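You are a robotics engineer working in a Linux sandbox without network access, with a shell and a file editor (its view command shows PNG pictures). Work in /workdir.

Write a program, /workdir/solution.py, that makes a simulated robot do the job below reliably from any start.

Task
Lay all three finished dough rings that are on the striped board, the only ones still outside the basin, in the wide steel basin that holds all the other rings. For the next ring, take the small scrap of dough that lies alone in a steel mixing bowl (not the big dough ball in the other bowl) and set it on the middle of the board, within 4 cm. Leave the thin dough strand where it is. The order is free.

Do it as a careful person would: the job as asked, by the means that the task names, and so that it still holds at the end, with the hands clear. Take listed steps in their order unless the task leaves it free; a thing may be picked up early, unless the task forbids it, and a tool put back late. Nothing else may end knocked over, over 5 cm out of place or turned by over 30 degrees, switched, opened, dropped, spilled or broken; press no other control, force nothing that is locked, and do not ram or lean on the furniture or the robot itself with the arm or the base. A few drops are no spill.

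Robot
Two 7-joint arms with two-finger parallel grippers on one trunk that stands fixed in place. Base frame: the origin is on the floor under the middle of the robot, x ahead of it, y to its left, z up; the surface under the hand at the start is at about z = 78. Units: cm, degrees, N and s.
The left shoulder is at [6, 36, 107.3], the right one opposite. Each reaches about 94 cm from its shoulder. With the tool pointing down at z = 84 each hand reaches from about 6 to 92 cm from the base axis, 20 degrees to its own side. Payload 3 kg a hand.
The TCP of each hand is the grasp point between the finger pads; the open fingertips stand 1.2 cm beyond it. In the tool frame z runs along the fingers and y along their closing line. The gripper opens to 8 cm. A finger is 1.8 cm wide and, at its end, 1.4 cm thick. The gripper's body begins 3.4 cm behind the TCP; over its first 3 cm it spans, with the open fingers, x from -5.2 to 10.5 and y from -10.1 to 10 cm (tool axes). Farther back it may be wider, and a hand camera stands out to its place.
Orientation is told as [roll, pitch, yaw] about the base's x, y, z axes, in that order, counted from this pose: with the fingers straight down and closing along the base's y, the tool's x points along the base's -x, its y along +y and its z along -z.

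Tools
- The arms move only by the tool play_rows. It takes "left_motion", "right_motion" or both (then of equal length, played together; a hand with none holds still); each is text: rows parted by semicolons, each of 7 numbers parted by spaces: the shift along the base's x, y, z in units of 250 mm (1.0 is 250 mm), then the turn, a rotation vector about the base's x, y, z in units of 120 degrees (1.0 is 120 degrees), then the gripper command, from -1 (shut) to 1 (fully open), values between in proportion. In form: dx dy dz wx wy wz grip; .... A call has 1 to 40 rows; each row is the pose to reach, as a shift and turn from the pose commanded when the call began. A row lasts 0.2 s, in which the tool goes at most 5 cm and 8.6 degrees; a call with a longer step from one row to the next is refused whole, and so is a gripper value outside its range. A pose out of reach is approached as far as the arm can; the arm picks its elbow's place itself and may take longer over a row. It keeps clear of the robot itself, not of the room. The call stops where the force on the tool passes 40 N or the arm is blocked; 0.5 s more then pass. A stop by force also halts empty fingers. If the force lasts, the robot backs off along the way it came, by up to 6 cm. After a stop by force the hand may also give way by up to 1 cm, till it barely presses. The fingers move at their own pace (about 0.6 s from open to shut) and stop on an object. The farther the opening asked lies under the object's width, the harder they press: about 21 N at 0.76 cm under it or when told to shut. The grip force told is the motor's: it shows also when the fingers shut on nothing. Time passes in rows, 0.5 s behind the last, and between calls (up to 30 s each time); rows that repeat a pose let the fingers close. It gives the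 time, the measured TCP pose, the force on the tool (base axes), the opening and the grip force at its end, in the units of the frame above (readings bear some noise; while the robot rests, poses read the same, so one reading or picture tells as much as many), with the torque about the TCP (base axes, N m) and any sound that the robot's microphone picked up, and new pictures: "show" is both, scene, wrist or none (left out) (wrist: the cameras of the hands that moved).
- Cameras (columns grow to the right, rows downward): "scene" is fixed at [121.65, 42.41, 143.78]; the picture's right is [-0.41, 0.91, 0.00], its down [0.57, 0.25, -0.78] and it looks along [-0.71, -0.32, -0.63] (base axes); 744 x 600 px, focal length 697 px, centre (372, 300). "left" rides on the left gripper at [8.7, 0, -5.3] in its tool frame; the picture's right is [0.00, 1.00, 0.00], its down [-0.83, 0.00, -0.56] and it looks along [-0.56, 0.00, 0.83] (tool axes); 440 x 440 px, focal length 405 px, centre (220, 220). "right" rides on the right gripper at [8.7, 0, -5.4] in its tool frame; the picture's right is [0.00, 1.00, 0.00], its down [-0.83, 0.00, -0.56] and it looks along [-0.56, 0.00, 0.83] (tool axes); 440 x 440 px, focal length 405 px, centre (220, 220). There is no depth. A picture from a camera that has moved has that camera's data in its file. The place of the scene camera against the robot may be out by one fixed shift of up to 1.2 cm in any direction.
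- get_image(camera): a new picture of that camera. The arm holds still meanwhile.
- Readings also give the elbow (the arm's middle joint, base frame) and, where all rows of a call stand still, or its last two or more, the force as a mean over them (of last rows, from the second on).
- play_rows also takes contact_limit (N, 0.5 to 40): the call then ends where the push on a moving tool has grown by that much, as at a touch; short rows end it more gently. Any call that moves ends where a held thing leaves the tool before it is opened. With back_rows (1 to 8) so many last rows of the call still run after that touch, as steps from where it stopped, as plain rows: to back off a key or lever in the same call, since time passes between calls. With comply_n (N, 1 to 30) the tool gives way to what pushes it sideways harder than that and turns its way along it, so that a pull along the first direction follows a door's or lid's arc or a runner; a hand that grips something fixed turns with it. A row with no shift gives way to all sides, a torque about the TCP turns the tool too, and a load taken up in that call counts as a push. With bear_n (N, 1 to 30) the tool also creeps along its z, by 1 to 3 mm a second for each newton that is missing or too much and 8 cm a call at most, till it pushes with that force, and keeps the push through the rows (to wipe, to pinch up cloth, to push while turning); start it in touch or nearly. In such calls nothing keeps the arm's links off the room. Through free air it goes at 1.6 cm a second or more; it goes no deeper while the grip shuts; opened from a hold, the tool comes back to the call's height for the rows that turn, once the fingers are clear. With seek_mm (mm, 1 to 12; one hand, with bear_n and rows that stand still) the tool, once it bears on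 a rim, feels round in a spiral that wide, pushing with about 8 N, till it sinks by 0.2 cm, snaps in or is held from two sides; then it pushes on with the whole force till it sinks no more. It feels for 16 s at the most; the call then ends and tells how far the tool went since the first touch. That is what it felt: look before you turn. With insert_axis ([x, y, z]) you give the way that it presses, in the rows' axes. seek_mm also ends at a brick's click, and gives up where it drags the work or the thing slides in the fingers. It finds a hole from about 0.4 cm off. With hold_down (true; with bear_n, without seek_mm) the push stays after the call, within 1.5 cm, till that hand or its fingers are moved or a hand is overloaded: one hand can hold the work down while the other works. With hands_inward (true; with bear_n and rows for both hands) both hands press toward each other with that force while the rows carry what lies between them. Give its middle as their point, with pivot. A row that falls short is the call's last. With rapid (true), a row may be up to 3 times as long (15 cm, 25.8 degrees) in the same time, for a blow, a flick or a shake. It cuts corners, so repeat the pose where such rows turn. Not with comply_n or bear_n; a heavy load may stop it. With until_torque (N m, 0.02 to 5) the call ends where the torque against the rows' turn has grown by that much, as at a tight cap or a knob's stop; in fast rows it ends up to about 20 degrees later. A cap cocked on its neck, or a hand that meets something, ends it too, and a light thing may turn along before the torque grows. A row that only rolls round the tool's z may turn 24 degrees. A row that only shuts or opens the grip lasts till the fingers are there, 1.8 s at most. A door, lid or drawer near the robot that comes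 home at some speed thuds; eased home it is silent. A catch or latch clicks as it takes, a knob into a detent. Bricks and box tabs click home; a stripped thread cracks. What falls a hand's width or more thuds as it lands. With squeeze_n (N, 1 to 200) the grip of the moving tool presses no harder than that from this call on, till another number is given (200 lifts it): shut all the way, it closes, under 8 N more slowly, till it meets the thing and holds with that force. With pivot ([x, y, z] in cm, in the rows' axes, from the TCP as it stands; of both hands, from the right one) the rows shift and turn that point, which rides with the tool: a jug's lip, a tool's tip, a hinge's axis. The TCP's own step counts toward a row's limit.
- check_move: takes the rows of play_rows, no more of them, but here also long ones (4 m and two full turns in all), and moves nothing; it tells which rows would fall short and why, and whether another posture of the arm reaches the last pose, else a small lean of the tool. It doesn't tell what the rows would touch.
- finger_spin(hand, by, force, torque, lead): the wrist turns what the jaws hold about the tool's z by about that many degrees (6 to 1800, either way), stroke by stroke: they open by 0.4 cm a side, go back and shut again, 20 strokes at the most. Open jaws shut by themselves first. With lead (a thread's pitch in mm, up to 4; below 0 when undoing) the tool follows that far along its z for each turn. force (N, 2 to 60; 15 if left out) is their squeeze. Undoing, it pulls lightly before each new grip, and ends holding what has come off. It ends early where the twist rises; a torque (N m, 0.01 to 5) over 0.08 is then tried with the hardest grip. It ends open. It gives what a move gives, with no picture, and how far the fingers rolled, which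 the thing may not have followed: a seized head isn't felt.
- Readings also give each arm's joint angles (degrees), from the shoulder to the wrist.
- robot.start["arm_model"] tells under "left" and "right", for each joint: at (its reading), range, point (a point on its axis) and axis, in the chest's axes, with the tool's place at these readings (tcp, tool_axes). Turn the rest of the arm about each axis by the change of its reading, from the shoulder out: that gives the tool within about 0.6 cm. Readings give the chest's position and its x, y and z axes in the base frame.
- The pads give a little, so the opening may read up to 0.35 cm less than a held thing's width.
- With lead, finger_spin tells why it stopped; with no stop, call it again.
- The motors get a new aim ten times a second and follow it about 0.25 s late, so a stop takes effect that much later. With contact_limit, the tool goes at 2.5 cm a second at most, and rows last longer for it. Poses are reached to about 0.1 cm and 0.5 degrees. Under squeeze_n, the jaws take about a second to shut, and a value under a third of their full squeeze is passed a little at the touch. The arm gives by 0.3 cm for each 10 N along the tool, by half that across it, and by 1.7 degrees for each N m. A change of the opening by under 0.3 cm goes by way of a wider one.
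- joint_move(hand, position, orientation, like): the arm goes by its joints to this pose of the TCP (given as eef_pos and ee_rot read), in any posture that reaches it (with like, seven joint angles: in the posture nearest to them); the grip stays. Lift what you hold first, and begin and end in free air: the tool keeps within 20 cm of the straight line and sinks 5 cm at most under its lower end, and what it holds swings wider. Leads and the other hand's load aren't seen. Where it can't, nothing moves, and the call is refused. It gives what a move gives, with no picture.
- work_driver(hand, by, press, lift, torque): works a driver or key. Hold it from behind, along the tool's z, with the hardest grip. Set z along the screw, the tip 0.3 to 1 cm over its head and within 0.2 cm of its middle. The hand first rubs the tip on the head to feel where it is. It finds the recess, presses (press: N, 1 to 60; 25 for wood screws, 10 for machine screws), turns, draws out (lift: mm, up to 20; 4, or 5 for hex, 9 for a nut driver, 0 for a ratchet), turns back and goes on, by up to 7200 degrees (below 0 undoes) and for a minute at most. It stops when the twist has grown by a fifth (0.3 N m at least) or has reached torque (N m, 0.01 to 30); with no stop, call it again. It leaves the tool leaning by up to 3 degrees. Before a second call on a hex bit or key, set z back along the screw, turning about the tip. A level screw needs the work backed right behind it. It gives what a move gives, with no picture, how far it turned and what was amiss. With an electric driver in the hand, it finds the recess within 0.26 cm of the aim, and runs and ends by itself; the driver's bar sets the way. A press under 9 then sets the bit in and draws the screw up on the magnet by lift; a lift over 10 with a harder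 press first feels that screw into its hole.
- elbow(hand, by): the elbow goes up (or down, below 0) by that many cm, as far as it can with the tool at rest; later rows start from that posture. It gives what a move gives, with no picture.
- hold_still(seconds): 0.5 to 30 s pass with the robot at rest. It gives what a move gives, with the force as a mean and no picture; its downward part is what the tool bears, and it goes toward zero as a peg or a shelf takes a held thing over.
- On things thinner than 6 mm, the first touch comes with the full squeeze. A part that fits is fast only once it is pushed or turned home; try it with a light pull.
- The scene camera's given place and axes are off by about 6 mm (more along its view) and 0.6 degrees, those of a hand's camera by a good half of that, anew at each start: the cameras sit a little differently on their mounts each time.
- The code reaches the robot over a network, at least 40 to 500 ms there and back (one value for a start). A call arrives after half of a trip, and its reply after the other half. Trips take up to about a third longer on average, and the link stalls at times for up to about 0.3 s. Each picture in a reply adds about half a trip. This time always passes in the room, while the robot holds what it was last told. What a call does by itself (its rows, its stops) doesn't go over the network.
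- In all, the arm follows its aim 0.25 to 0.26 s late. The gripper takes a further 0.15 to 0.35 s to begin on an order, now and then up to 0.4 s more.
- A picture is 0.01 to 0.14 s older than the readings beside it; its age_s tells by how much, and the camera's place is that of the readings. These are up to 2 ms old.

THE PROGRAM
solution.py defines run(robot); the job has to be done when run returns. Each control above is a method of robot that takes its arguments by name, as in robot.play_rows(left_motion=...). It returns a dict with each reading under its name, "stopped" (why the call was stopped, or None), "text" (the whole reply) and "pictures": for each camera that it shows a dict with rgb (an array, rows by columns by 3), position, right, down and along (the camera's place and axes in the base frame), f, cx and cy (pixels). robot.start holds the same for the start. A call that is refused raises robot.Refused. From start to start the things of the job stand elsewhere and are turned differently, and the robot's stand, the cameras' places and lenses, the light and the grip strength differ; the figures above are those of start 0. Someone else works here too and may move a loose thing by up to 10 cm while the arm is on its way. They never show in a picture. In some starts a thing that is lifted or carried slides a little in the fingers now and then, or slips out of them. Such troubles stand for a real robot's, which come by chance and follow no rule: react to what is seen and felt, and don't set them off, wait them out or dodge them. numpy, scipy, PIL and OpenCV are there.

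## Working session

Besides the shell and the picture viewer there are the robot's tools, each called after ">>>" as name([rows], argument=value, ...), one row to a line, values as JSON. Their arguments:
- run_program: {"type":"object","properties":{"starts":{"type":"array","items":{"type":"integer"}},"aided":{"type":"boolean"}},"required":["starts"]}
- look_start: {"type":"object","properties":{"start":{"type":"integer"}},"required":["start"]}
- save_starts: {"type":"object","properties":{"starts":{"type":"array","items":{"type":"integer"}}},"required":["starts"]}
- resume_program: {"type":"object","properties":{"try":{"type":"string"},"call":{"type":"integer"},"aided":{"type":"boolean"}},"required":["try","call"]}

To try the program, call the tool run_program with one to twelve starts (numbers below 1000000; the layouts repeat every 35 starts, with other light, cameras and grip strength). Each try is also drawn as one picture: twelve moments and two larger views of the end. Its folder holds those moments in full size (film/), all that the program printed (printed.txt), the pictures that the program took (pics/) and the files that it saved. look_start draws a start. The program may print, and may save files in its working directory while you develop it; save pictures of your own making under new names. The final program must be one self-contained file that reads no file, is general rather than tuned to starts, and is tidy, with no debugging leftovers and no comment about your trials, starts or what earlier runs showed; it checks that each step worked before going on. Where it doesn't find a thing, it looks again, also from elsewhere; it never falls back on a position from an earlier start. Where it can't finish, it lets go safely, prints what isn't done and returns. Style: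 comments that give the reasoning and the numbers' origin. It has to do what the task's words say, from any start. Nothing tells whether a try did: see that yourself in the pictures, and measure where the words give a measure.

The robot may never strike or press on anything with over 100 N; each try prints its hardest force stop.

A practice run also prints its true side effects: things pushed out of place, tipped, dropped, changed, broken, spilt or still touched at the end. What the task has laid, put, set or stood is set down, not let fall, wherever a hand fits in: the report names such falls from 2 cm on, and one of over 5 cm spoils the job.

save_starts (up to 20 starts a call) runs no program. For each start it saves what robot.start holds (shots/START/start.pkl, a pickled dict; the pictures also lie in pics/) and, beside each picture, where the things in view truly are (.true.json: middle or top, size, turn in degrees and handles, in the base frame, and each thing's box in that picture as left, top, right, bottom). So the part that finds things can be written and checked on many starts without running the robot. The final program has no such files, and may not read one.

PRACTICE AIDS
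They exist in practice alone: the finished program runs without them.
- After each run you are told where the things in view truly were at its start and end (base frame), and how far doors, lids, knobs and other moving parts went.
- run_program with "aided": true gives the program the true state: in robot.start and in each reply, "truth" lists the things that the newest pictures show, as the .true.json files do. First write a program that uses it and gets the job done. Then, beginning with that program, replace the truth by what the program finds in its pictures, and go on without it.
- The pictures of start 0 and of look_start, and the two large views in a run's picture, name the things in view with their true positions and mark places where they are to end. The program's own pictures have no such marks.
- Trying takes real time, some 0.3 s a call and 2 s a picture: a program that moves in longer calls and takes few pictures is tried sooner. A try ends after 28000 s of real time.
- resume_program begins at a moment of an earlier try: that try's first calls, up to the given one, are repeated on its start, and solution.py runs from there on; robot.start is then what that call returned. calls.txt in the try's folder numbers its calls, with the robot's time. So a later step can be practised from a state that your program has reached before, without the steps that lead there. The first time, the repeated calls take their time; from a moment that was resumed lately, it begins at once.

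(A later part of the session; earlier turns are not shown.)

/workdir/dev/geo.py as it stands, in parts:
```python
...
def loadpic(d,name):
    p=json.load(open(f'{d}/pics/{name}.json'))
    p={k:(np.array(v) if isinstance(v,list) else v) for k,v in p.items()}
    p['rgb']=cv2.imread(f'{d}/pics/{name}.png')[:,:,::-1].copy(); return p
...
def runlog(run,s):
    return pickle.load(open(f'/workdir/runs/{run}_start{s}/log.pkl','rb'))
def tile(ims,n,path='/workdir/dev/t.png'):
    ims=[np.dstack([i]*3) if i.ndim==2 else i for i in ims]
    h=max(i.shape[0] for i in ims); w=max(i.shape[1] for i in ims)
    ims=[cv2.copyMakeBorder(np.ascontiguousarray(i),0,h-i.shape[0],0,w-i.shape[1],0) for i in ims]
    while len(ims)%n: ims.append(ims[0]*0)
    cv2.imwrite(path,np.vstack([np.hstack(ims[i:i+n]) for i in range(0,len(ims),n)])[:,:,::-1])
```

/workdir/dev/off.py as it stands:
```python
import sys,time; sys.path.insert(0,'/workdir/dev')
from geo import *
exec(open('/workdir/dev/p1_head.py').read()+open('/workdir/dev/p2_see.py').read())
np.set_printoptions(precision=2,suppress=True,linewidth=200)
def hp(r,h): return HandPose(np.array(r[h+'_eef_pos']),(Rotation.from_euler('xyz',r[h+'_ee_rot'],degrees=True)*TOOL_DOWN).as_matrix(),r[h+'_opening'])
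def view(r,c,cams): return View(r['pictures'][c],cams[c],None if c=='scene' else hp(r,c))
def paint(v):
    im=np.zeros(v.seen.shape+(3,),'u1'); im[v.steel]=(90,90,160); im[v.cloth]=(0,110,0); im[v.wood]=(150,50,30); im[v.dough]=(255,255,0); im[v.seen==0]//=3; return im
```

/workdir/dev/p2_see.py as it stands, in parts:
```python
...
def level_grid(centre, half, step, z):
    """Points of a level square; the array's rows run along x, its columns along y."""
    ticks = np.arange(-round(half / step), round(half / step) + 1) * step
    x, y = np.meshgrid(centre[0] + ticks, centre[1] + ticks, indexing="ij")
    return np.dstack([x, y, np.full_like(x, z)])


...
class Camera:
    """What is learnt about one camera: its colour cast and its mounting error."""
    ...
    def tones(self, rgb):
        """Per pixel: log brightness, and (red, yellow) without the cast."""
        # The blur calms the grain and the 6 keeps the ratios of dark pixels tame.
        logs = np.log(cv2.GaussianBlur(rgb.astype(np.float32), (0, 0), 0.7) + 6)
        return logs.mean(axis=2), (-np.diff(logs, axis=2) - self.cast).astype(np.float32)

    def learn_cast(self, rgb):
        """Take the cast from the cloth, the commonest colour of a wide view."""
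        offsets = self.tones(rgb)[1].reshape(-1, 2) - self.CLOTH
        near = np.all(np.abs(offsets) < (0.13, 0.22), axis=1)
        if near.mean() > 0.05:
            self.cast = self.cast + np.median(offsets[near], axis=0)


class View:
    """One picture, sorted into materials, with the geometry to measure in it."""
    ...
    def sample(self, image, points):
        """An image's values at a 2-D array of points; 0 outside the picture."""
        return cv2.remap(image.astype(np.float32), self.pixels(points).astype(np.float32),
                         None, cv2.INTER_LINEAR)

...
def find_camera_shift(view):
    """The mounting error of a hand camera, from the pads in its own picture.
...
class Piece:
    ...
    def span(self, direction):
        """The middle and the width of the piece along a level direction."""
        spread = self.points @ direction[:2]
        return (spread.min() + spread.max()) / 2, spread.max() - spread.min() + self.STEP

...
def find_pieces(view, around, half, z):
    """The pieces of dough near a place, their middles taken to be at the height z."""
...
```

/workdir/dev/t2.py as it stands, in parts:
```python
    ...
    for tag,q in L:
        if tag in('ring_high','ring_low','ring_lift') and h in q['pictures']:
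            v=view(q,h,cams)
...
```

```bash
cd /workdir; cut -c1-190 runs/009_start11/log.txt | sed -n '1,95p'; echo ...; cut -c1-190 runs/009_start11/log.txt | tail -75
```

```text
1 l t 1.6 rows 3 at [58.28, 25.62, 107.41] [0.0, 0.0, 0.0] F [0.5, -0.2, 0.1] op 4.02 0.1 
  grip [4.00] -> None
2 l t 4.3 rows 10 at [36.03, 24.97, 120.15] [0.0, -0.1, 0.0] F [0.2, -1.0, -0.7] op 4.02 0.1 
3 r t 5.9 rows 3 at [48.75, -19.98, 109.26] [0.0, 0.0, 0.0] F [0.4, 0.6, 0.4] op 4.02 0.0 
  grip [4.00] -> None
4 r t 7.9 rows 7 at [36.0, -24.97, 120.05] [0.1, -0.1, 0.0] F [0.6, 0.4, 0.1] op 4.02 0.0 
5 image left
6 image right
7 image scene
STOCK Board([44. 17.] 93 f1.48) [V(B[ 68. -17.] f0.80 d75) V(b[70.5 23. ] f0.79 d5) V(b[55.  47.5] f0.72 d80) V(B[ 52.  -54.5] f0.66 d0)] [(array([0.03, 0.01]), array([0., 0., 0.])), (array(
8 l t 13.9 rows 14 at [27.88, 59.96, 118.27] [-0.1, -0.1, -0.1] F [-0.4, 0.4, 0.1] op 4.02 0.0 
9 r t 15.5 rows 5 at [46.07, -17.11, 118.33] [-0.1, 0.1, 0.0] F [0.5, 0.0, -0.2] op 4.02 0.2 
10 image right
  find_again [] -> V(B[ 68.38 -17.62] f0.81 d50)
11 image scene
  find_again [] -> V(B[ 69.62 -18.25] f0.77 d29)
12 r t 20.0 rows 15 at [26.69, 17.09, 111.25] [-0.1, 0.0, 0.0] F [0.2, 0.3, 0.3] op 4.02 0.0 
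13 image right
  find_again [] -> Board([43.25 17.88] 90 f0.73)
14 image scene
  find_again [] -> Board([45.06 16.88] 93 f0.76)
  pieces [ ring [43.25 17.88] 24] -> [Piece([37.74 13.97] w2.10 l2.43 a2.3 h1 c0) Piece([41.71  9.01] w2.05 l2.37 a1.8 h1 c0) Piece([48.62 12.02] w2.09 l2.39 a1.9 h1 c0)]
  next_ring [] -> Piece([48.62 12.02] w2.09 l2.39 a1.9 h1 c0)
15 r t 25.3 rows 12 at [48.68, 11.88, 89.67] [0.0, 0.0, 0.0] F [0.6, -0.1, -0.5] op 4.02 0.0 
16 image right
  pieces [ ring [48.62 12.02] 6] -> [Piece([48.87 12.02] w2.30 l2.57 a3.0 h1 c0)]
  can_reach [[48.87 12.02 79.6 ] ] -> True
  plan_grasp [right  Piece([48.87 12.02] w2.30 l2.57 a3.0 h1 c0) ring] -> [-30 0]
18 r t 27.8 rows 3 at [48.65, 11.89, 89.69] [0.0, 0.0, 0.0] F [0.6, 0.0, 0.2] op 4.11 0.0 
  grip [4.11] -> None
19 r t 29.6 rows 6 at [48.92, 12.05, 89.66] [0.3, 0.1, -30.0] F [-0.4, 0.0, -0.6] op 4.11 0.2 
20 r t 33.4 rows 11 at [48.85, 12.04, 82.59] [0.2, 0.0, -29.9] F [0.7, -0.2, -0.1] op 4.11 0.0 
21 image right
  pieces [ ring [48.87 12.02] 6] -> [Piece([48.95 12.02] w2.35 l2.65 a3.3 h1 c0)]
22 r t 34.6 rows 2 at [48.82, 12.0, 81.69] [0.2, 0.0, -29.9] F [-0.6, -0.5, -0.2] op 4.11 0.0 
23 r t 37.0 rows 13 at [48.86, 12.04, 80.85] [0.2, 0.0, -29.9] F [0.0, -0.3, 0.1] op 4.11 0.0 STOP stopped in row 9 (right hand): the force on the tool changed by as much as was asked; the 
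24 r t 37.8 rows 1 at [48.86, 12.04, 80.85] [0.2, 0.0, -29.9] F [-0.5, 0.1, 0.7] op 4.11 0.0 
25 r t 38.6 rows 1 at [48.93, 11.99, 80.94] [0.3, 0.0, -29.9] F [-0.3, 0.0, 0.2] op 4.11 0.2 
  touch [79.60] -> None
26 image right
27 r t 40.4 rows 3 at [48.93, 11.99, 80.95] [0.2, 0.0, -29.9] F [0.5, 0.2, 0.7] op 2.22 0.3 
  grip [2.22] -> None
28 r t 43.2 rows 11 at [48.92, 12.05, 84.28] [0.2, 0.0, -29.9] F [-1.1, -0.1, 0.8] op 2.22 0.1 
29 image right
  dough_between_fingers [] -> 0.47
  lies_at [ [48.95 12.02] ring] -> False
  pick [right Piece([48.62 12.02] w2.09 l2.39 a1.9 h1 c0) ring] -> [[48.95 12.02] 0]
30 r t 45.1 rows 5 at [48.94, 12.12, 89.81] [0.2, 0.1, -29.9] F [-0.1, 0.2, -0.4] op 2.22 0.1 
31 r t 48.5 rows 14 at [68.22, -17.8, 89.59] [0.1, -0.3, -0.1] F [0.0, -0.1, 0.2] op 2.22 0.1 
32 image scene
  find_again [] -> V(B[ 69.62 -18.25] f0.63 d31)
  has_moved [V(B[ 68.38 -17.62] f0.81 d50)] -> False
33 image right
  plan_spot [ right V(B[ 68.38 -17.62] f0.81 d50) ring 0] -> [ 68.38 -17.62]
34 r t 54.7 rows 14 at [68.38, -17.52, 80.85] [0.1, -0.3, -0.2] F [-0.5, 0.0, 0.2] op 2.22 0.2 
35 r t 57.5 rows 16 at [68.53, -17.49, 79.65] [0.1, -0.3, -0.2] F [-0.5, 0.5, 0.5] op 2.22 0.2 STOP stopped in row 11 (right hand): the force on the tool changed by as much as was asked; the
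36 r t 58.3 rows 1 at [68.52, -17.52, 79.72] [0.1, -0.3, -0.2] F [-0.6, -0.7, 0.3] op 2.22 0.0 
  touch [78.40] -> None
37 image right
  dough_between_fingers [] -> 0.53
38 r t 60.1 rows 3 at [68.53, -17.52, 79.73] [0.1, -0.3, -0.2] F [-0.5, 0.2, 0.4] op 3.8 0.0 
  grip [3.82] -> None
39 r t 62.6 rows 9 at [68.47, -17.53, 82.49] [0.1, -0.3, -0.2] F [-0.2, 0.7, -0.3] op 3.8 0.1 
40 image right
  lies_at [ [ 68.38 -17.62] ring] -> True
  lay [right [ 68.38 -17.62] ring 0] -> None
41 r t 64.1 rows 3 at [68.43, -17.66, 89.76] [0.1, -0.3, -0.2] F [-0.4, -0.3, 0.1] op 3.8 0.1 
42 r t 69.3 rows 23 at [26.01, 17.97, 111.24] [-0.2, 0.0, 0.0] F [0.6, 0.5, -0.1] op 3.8 0.0 
43 image right
  find_again [] -> Board([43.25 17.75] 90 f0.72)
44 image scene
  find_again [] -> Board([45.12 16.88] 93 f0.77)
  pieces [ ring [43.25 17.75] 24] -> [Piece([37.7  13.96] w2.07 l2.40 a2.2 h1 c0) Piece([41.7   8.99] w2.10 l2.30 a1.7 h1 c0)]
  next_ring [] -> Piece([41.7   8.99] w2.10 l2.30 a1.7 h1 c0)
45 r t 74.0 rows 11 at [41.71, 9.0, 89.59] [-0.1, 0.0, 0.1] F [-0.3, -0.2, 0.1] op 3.8 0.1 
46 image right
  pieces [ ring [41.7   8.99] 6] -> [Piece([41.85  8.99] w2.32 l2.48 a2.8 h1 c0)]
  can_reach [[41.85  8.99 79.6 ] ] -> True
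  plan_grasp [right  Piece([41.85  8.99] w2.32 l2.48 a2.8 h1 c0) ring] -> [40 0]
48 r t 75.8 rows 3 at [41.69, 9.01, 89.6] [-0.1, 0.0, 0.0] F [0.2, 0.0, -0.9] op 4.07 0.1 
  grip [4.08] -> None
49 r t 78.0 rows 8 at [41.92, 9.08, 89.77] [0.1, 0.2, 40.2] F [-0.2, 0.6, 0.4] op 4.07 0.1 
50 r t 81.8 rows 11 at [41.86, 8.94, 82.58] [0.1, 0.2, 40.2] F [-0.5, 0.5, 0.1] op 4.07 0.0 
51 image right
  pieces [ ring [41.85  8.99] 6] -> [Piece([41.92  8.96] w2.41 l2.56 a3.3 h1 c0)]
52 r t 83.2 rows 2 at [41.81, 8.97, 81.76] [0.1, 0.2, 40.1] F [0.3, 1.3, -0.4] op 4.07 0.1 
53 r t 85.5 rows 14 at [41.87, 8.98, 80.82] [0.1, 0.2, 40.1] F [0.4, -0.7, -0.1] op 4.07 0.1 STOP stopped in row 8 (right hand): the force on the tool changed by as much as was asked; the 
54 r t 86.3 rows 1 at [41.9, 8.99, 80.95] [0.1, 0.2, 40.1] F [0.6, -0.4, 0.4] op 4.07 0.1 
  touch [79.60] -> None
55 image right
56 r t 92.6 rows 3 at [41.9, 8.98, 80.96] [0.1, 0.2, 40.1] F [0.9, -0.1, 1.3] op 2.12 0.6 
  grip [2.09] -> None
57 r t 95.4 rows 11 at [41.89, 8.93, 84.25] [0.1, 0.2, 40.1] F [0.0, -0.2, 0.1] op 2.12 0.1 
58 image right
  dough_between_fingers [] -> 0.54
...
  lay [right [ 72.38 -17.62] ring 0] -> None
102 r t 165.8 rows 3 at [72.39, -17.57, 89.72] [0.1, 0.2, -0.2] F [0.2, -0.4, 0.1] op 3.71 0.2 
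103 r t 171.3 rows 24 at [25.93, 17.94, 111.25] [0.1, 0.0, 0.2] F [1.4, 0.8, -1.3] op 3.71 0.1 
104 image right
  find_again [] -> Board([43.25 17.88] 90 f0.74)
105 image scene
  find_again [] -> Board([45.1  16.82] 93 f0.78)
  pieces [ ring [43.25 17.88] 24] -> []
  next_ring [] -> None
106 r t 179.1 rows 30 at [27.99, -59.99, 118.17] [-0.1, 0.1, 0.0] F [0.8, -0.6, -0.4] op 3.71 0.0 
107 l t 183.1 rows 17 at [26.08, 17.83, 111.1] [0.1, 0.0, 0.0] F [0.0, -0.5, -0.3] op 4.02 0.0 
108 image left
  find_again [] -> Board([43.25 17.88] 90 f0.84)
109 image scene
  find_again [] -> Board([45.1  16.82] 93 f0.79)
  pieces [ scrap [43.25 17.88] 16] -> []
110 l t 187.2 rows 12 at [56.5, 23.01, 106.19] [0.0, 0.0, 0.0] F [-0.4, 0.3, 0.1] op 4.02 0.2 
111 image left
  find_again [] -> V(b[70.62 23.  ] f0.79 d5)
112 image scene
  find_again [] -> V(b[71.62 22.12] f0.70 d6)
  pieces [ scrap [70.62 23.  ] 9] -> [Piece([71.07 23.06] w2.30 l3.37 a5.4 h0 c0)]
  find_scrap [] -> Piece([71.07 23.06] w2.30 l3.37 a5.4 h0 c0)
113 l t 190.2 rows 9 at [71.13, 23.11, 89.72] [0.0, 0.0, 0.0] F [0.5, -0.6, 0.7] op 4.02 0.2 
114 image left
  pieces [ scrap [71.07 23.06] 6] -> [Piece([71.26 23.04] w2.65 l3.78 a6.9 h0 c0)]
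  can_reach [[71.26 23.04 78.4 ] ] -> True
  plan_grasp [left  Piece([71.26 23.04] w2.65 l3.78 a6.9 h0 c0) scrap] -> [-40 0]
116 l t 191.9 rows 3 at [71.2, 23.08, 89.76] [0.0, 0.0, 0.0] F [-0.1, 0.6, -0.3] op 4.39 0.0 
  grip [4.38] -> None
117 l t 194.2 rows 8 at [71.08, 23.1, 89.67] [-0.1, 0.1, -40.0] F [0.5, 0.3, -0.3] op 4.39 0.0 
118 l t 197.9 rows 11 at [71.29, 23.05, 82.83] [-0.1, 0.1, -39.9] F [-0.4, 0.7, -0.4] op 4.39 0.1 
119 image left
  pieces [ scrap [71.26 23.04] 6] -> [Piece([71.32 22.93] w2.66 l4.29 a7.7 h0 c0)]
120 l t 199.1 rows 2 at [71.34, 22.9, 81.89] [-0.1, 0.1, -39.9] F [0.2, -0.1, 0.2] op 4.39 0.0 
121 l t 203.2 rows 22 at [71.31, 22.87, 79.62] [-0.1, 0.1, -39.9] F [-0.4, 0.2, -0.2] op 4.39 0.0 STOP stopped in row 17 (left hand): the force on the tool changed by as much as was asked; t
122 l t 204.0 rows 1 at [71.34, 22.88, 79.73] [-0.1, 0.1, -39.9] F [0.3, -0.1, 0.4] op 4.39 0.0 
  touch [78.40] -> None
123 image left
124 l t 205.8 rows 3 at [71.33, 22.88, 79.74] [-0.1, 0.1, -39.9] F [-0.5, -0.5, -0.1] op 2.63 0.0 
  grip [2.63] -> None
125 l t 208.6 rows 11 at [71.37, 22.89, 83.05] [-0.1, 0.1, -39.9] F [0.4, -0.6, 0.4] op 2.61 0.1 
126 image left
  dough_between_fingers [] -> 0.90
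  lies_at [ [71.32 22.93] scrap] -> False
  pick [left Piece([71.07 23.06] w2.30 l3.37 a5.4 h0 c0) scrap] -> [[71.32 22.93] 0]
127 l t 210.4 rows 5 at [71.33, 22.98, 89.73] [-0.1, 0.0, -39.9] F [0.3, 0.2, 1.1] op 2.61 0.1 
128 l t 213.2 rows 11 at [43.29, 17.8, 89.69] [0.0, 0.0, -0.2] F [0.2, 0.0, -0.3] op 2.61 0.1 
129 image scene
  find_again [] -> Board([45.12 16.75] 93 f0.78)
  has_moved [Board([43.25 17.88] 90 f0.84)] -> False
130 image left
  plan_spot [ left Board([43.25 17.88] 90 f0.84) scrap 0] -> [43.25 17.88]
131 l t 218.2 rows 12 at [43.2, 17.77, 81.96] [0.0, 0.1, -0.3] F [-0.6, 0.5, 0.5] op 2.61 0.0 
132 l t 220.9 rows 15 at [43.22, 17.92, 80.8] [0.0, 0.1, -0.2] F [-0.5, -1.1, -1.9] op 2.61 0.1 STOP stopped in row 11 (left hand): the force on the tool changed by as much as was asked; the
133 l t 221.7 rows 1 at [43.22, 17.93, 80.8] [0.0, 0.1, -0.2] F [0.0, 0.3, 0.4] op 2.61 0.0 
134 l t 222.5 rows 1 at [43.19, 17.92, 80.95] [0.0, 0.1, -0.2] F [0.1, 0.6, 0.5] op 2.61 0.0 
  touch [79.60] -> None
135 image left
  dough_between_fingers [] -> 0.69
136 l t 224.3 rows 3 at [43.19, 17.91, 80.95] [0.0, 0.1, -0.2] F [-0.5, 0.0, 0.4] op 4.18 0.0 
  grip [4.23] -> None
137 l t 227.6 rows 13 at [43.27, 17.89, 85.15] [0.0, 0.1, -0.2] F [0.2, -0.3, -0.8] op 4.18 0.0 
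138 image left
  lies_at [ [43.25 17.88] scrap] -> True
  lay [left [43.25 17.88] scrap 0] -> None
139 l t 228.8 rows 2 at [43.09, 17.75, 89.71] [-0.1, 0.0, -0.2] F [-0.9, -0.2, 0.5] op 4.18 0.1 
140 l t 231.6 rows 11 at [26.08, 18.06, 111.15] [0.0, -0.1, 0.2] F [0.0, 0.1, -0.7] op 4.18 0.1 
141 image left
  find_again [] -> Board([43.25 18.  ] 90 f0.84)
142 image scene
  find_again [] -> Board([45.12 16.88] 93 f0.79)
  pieces [ scrap [43.25 18.  ] 16] -> [Piece([42.56 18.36] w2.55 l3.55 a5.9 h0 c0)]
  find_scrap [] -> Piece([42.56 18.36] w2.55 l3.55 a5.9 h0 c0)
143 l t 236.8 rows 16 at [27.95, 59.88, 118.16] [0.1, 0.1, 0.0] F [0.5, 0.0, 0.1] op 4.18 0.0 
```

View /workdir/runs/009_start11/film.png

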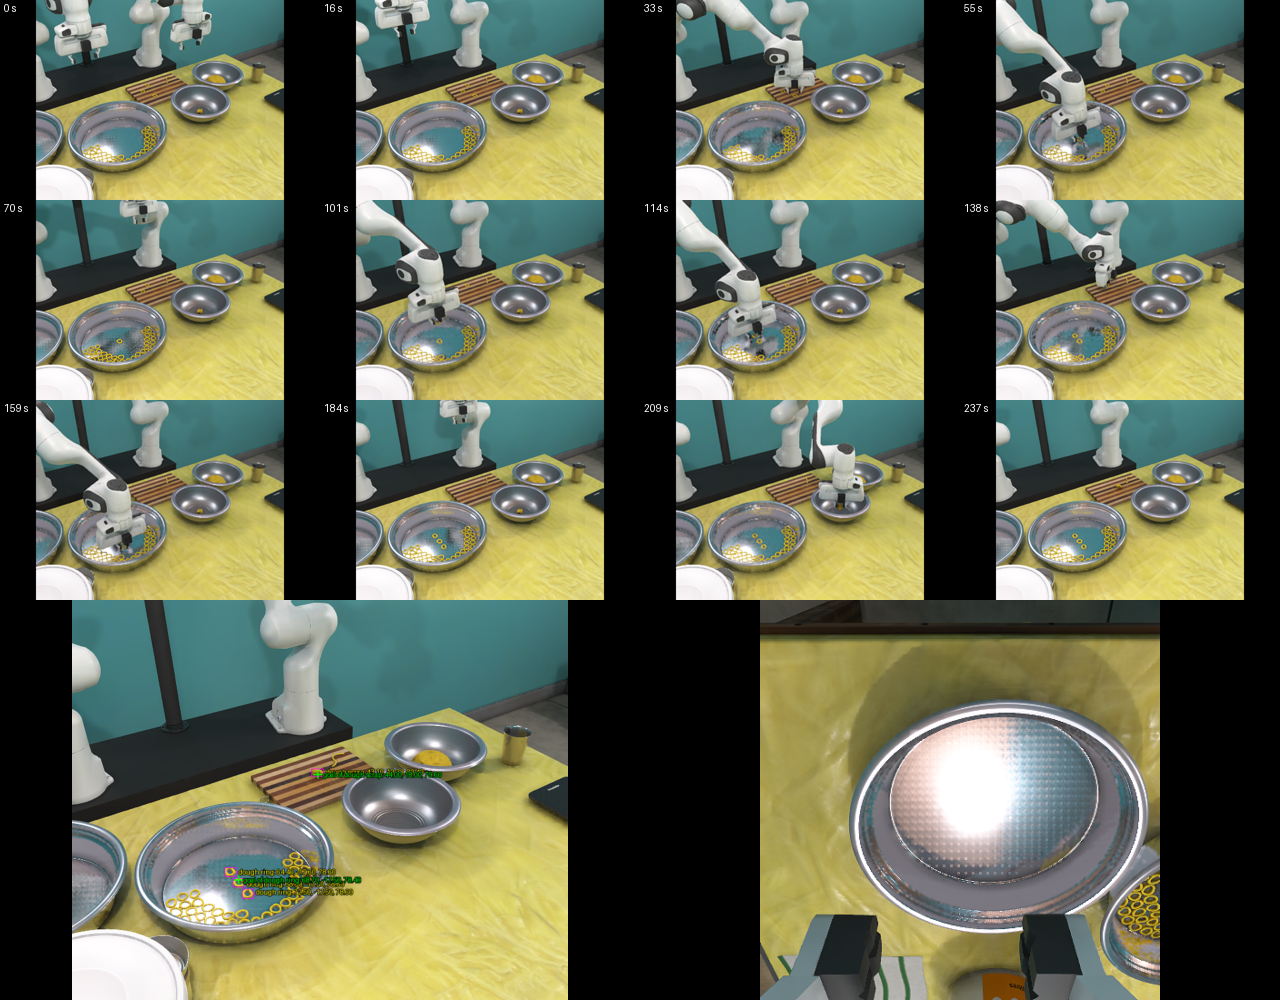

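```bash
cd /workdir/dev; cat > t7.py <<'EOF'
from off import *
import glob,re,sys
def pics(run):
    return sorted(glob.glob(f'/workdir/runs/{run}/pics/*.png'))
ims=[]
for run,n in (('009_start11','013_right'),('009_start12','013_right')):
    d='/workdir/runs/'+run
    c=Camera(); c.learn_cast(loadpic(d,'006_right')['rgb'])
    p=loadpic(d,n); v=View(p,c); _,col=c.tones(p['rgb'])
    sl=np.s_[100:330,50:390]
    for im in (p['rgb'],paint(v),np.clip(col[...,1]*170,0,255).astype('u1'),np.clip((col[...,0]+.2)*300,0,255).astype('u1')):
        ims.append(cv2.resize(im[sl],None,fx=2,fy=2,interpolation=0))
tile(ims,2)
EOF
ls ../runs/009_start12/pics | head -20 | tr '\n' ' '; python3 t7.py; grep -E "plan_grasp|grip \[[12]|between|pieces \[ ring .* 24" ../runs/009_start12/log.txt | cut -c1-200
```

```text
000_left.json 000_left.png 000_right.json 000_right.png 000_scene.json 000_scene.png 006_left.json 006_left.png 007_right.json 007_right.png 008_scene.json 008_scene.png 012_right.json 012_right.png 013_scene.json 013_scene.png 015_right.json 015_right.png 016_scene.json 016_scene.png   pieces [ ring [43.5  22.88] 24] -> [Piece([37.84 19.08] w2.02 l2.33 a1.8 h0 c0)]
  plan_grasp [right  Piece([37.89 19.02] w2.20 l2.46 a2.6 h1 c0) ring] -> [30 0]
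  grip [2.08] -> None
  dough_between_fingers [] -> 0.55
  dough_between_fingers [] -> 0.44
  pieces [ ring [43.5  22.88] 24] -> []
  plan_grasp [right  Piece([48.87 17.02] w2.26 l2.56 a2.8 h1 c0) ring] -> [-30 0]
  grip [2.15] -> None
  dough_between_fingers [] -> 0.43
  dough_between_fingers [] -> 0.48
  pieces [ ring [43.5  22.88] 24] -> []
  plan_grasp [right  Piece([41.9  14.04] w2.30 l2.49 a2.7 h1 c0) ring] -> [40 0]
  grip [2.13] -> None
  dough_between_fingers [] -> 0.61
  dough_between_fingers [] -> 0.43
  pieces [ ring [43.5  22.88] 24] -> []
  plan_grasp [left  Piece([71.29 28.09] w2.60 l3.77 a6.8 h0 c0) scrap] -> [80 0]
  grip [2.18] -> None
  dough_between_fingers [] -> 0.98
  dough_between_fingers [] -> 0.97Traceback (most recent call last):
  File "/workdir/dev/t7.py", line 8, in <module>
    c=Camera(); c.learn_cast(loadpic(d,'006_right')['rgb'])
                             ~~~~~~~^^^^^^^^^^^^^^^
  File "/workdir/dev/geo.py", line 3, in loadpic
    p=json.load(open(f'{d}/pics/{name}.json'))
                ~~~~^^^^^^^^^^^^^^^^^^^^^^^^^
FileNotFoundError: [Errno 2] No such file or directory: '/workdir/runs/009_start11/pics/006_right.json'
```

View /workdir/dev/t.png

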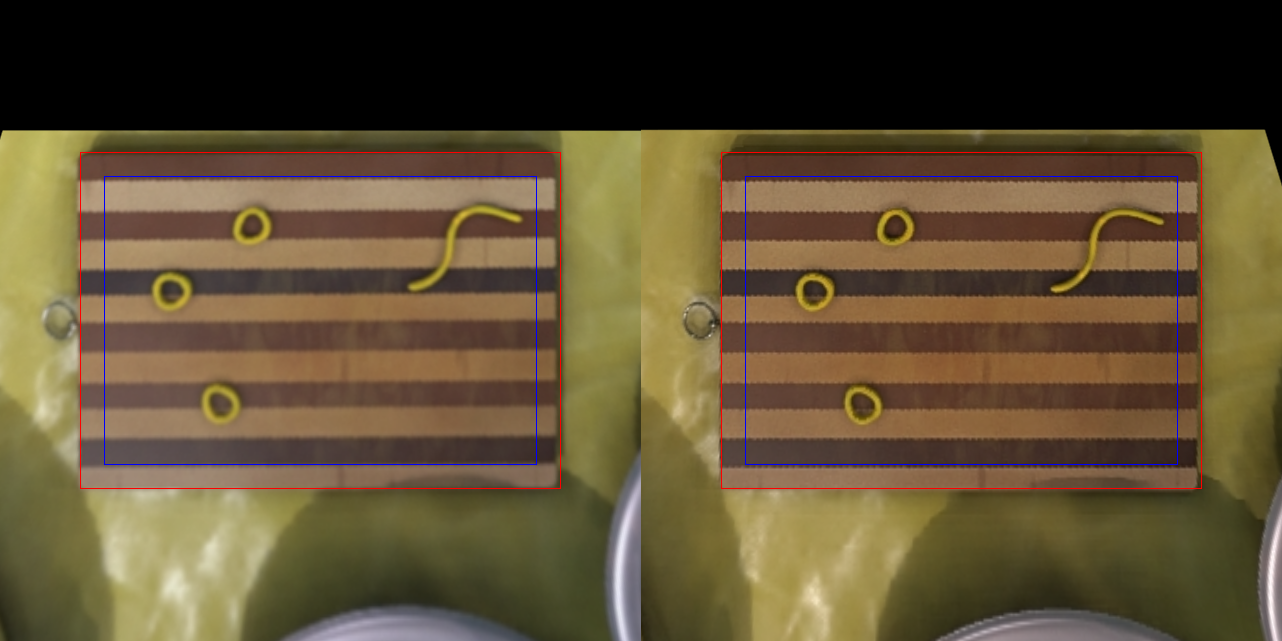

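```bash
cd /workdir/dev; sed -i "s/013_right/015_right/g; s/006_right/007_right/" t7.py; python3 t7.py
```

```text
(no output)
```

View /workdir/dev/t.png

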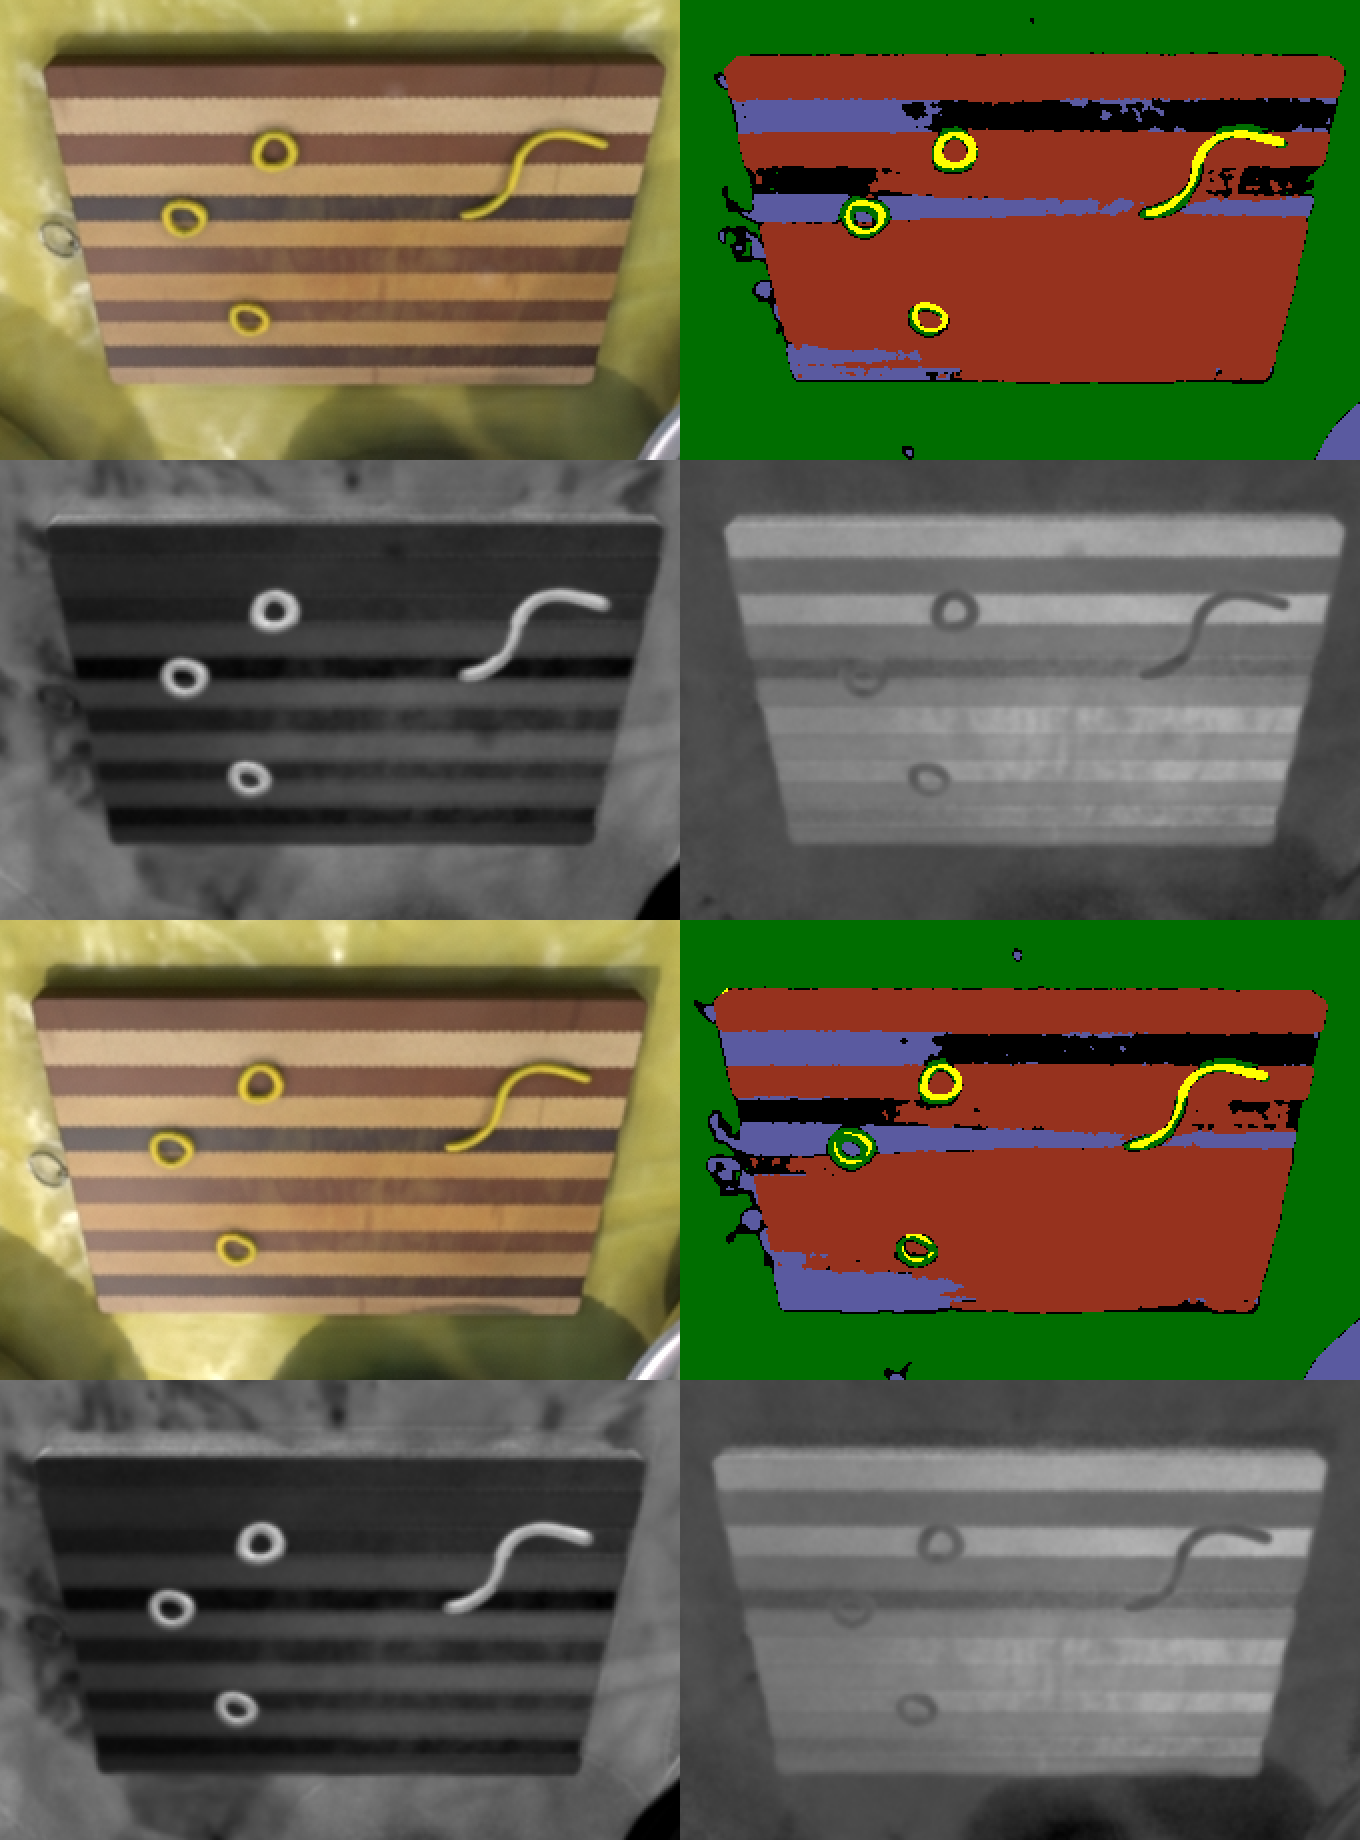

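```bash
cd /workdir/dev; cat > t8.py <<'EOF'
from off import *
for s in range(1,9):
    L=runlog('005',s); r=dict(L[::-1])['survey']; cams={c:Camera() for c in('scene','left','right')}
    for c in cams: cams[c].learn_cast(r['pictures'][c]['rgb'])
    for h in('left','right'): cams[h].shift=find_camera_shift(view(r,h,cams))
    for want in ('ring_high','ring_low'):
      out=[]
      for tag,q in L:
        if tag==want:
            v=view(q,'right',cams); _,col=cams['right'].tones(q['pictures']['right']['rgb']); e=v.hand.position
            g=level_grid(e,1.9,.05,79.83); y=v.sample(col[...,1],g); rd=v.sample(col[...,0],g); m=v.sample(v.dough,g)>.5
            core=ndimage.binary_erosion(y>.75,iterations=2); bg=~ndimage.binary_dilation(m,iterations=4)&(v.sample(v.seen,g)>.99)
            W=[]
            for thr in(.95,.82,.72):
                v.dough=(col[...,1]>thr)&(col[...,0]<.3)
                p=max(find_pieces(v,e,2.2,79.83),key=lambda p:p.area); W.append(p.span(v.hand.axes[:,1])[1])
            out.append(f'core {np.percentile(y[core],[2,50])} bg {np.percentile(y[bg],[99.5])} W {np.array(W)}')
      print(s,want,' | '.join(out))
EOF
python3 t8.py
```

```text
1 ring_high core [1.1  1.36] bg [0.45] W [2.3  2.35 2.4 ] | core [1.09 1.38] bg [0.53] W [2.3  2.35 2.35] | core [1.11 1.37] bg [0.4] W [2.3  2.35 2.35]
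1 ring_low core [1.21 1.5 ] bg [0.43] W [2.35 2.35 2.4 ] | core [1.2  1.48] bg [0.54] W [2.3 2.3 2.3] | core [1.2  1.48] bg [0.39] W [2.3 2.3 2.3]
2 ring_high core [1.07 1.35] bg [0.47] W [2.3  2.35 2.4 ] | core [1.06 1.35] bg [0.55] W [2.35 2.4  2.4 ] | core [1.08 1.35] bg [0.42] W [2.25 2.3  2.35]
2 ring_low core [1.14 1.47] bg [0.46] W [2.3  2.35 2.4 ] | core [0.93 1.44] bg [0.56] W [2.25 2.3  2.35] | core [1.15 1.44] bg [0.41] W [2.3 2.3 2.3]
3 ring_high core [1.05 1.37] bg [0.47] W [2.3 2.4 2.4] | core [1.04 1.37] bg [0.55] W [2.3 2.4 2.4] | core [1.06 1.37] bg [0.42] W [2.3  2.35 2.35]
3 ring_low core [1.19 1.48] bg [0.42] W [2.3  2.35 2.35] | core [1.03 1.46] bg [0.54] W [2.25 2.3  2.3 ] | core [1.16 1.45] bg [0.39] W [2.25 2.3  2.3 ]
4 ring_high core [1.12 1.41] bg [0.47] W [2.3 2.4 2.4] | core [1.08 1.39] bg [0.54] W [2.25 2.3  2.4 ] | core [1.1  1.41] bg [0.42] W [2.3  2.35 2.4 ]
4 ring_low core [1.21 1.54] bg [0.44] W [2.3 2.3 2.3] | core [1.2 1.5] bg [0.55] W [2.25 2.25 2.3 ] | core [1.21 1.54] bg [0.41] W [2.25 2.25 2.3 ]
5 ring_high core [1.1  1.34] bg [0.46] W [2.35 2.4  2.4 ] | core [1.08 1.35] bg [0.54] W [2.3  2.35 2.35] | core [1.09 1.34] bg [0.4] W [2.25 2.3  2.35]
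5 ring_low core [1.12 1.44] bg [0.4] W [2.35 2.35 2.35] | core [0.95 1.42] bg [0.55] W [2.2  2.25 2.25] | core [1.14 1.44] bg [0.37] W [2.25 2.25 2.3 ]
6 ring_high core [1.08 1.39] bg [0.46] W [2.35 2.35 2.4 ] | core [1.06 1.37] bg [0.53] W [2.3  2.35 2.4 ] | core [1.07 1.38] bg [0.41] W [2.25 2.35 2.35]
6 ring_low core [1.12 1.47] bg [0.41] W [2.3  2.35 2.35] | core [0.9  1.47] bg [0.5] W [2.2  2.25 2.3 ] | core [1.13 1.47] bg [0.38] W [2.25 2.25 2.3 ]
7 ring_high core [1.1  1.36] bg [0.46] W [2.3  2.35 2.4 ] | core [1.07 1.36] bg [0.53] W [2.3  2.35 2.35] | core [1.09 1.36] bg [0.41] W [2.3  2.35 2.35]
7 ring_low core [1.09 1.47] bg [0.44] W [2.3  2.35 2.4 ] | core [0.89 1.48] bg [0.54] W [2.2  2.25 2.3 ] | core [1.13 1.45] bg [0.39] W [2.2 2.3 2.3]
8 ring_high core [1.13 1.43] bg [0.48] W [2.35 2.4  2.4 ] | core [1.11 1.44] bg [0.55] W [2.3  2.35 2.35] | core [1.12 1.45] bg [0.43] W [2.3  2.35 2.4 ]
8 ring_low core [1.22 1.57] bg [0.45] W [2.3  2.35 2.35] | core [1.22 1.57] bg [0.58] W [2.3 2.3 2.3] | core [1.22 1.56] bg [0.41] W [2.25 2.3  2.3 ]
```

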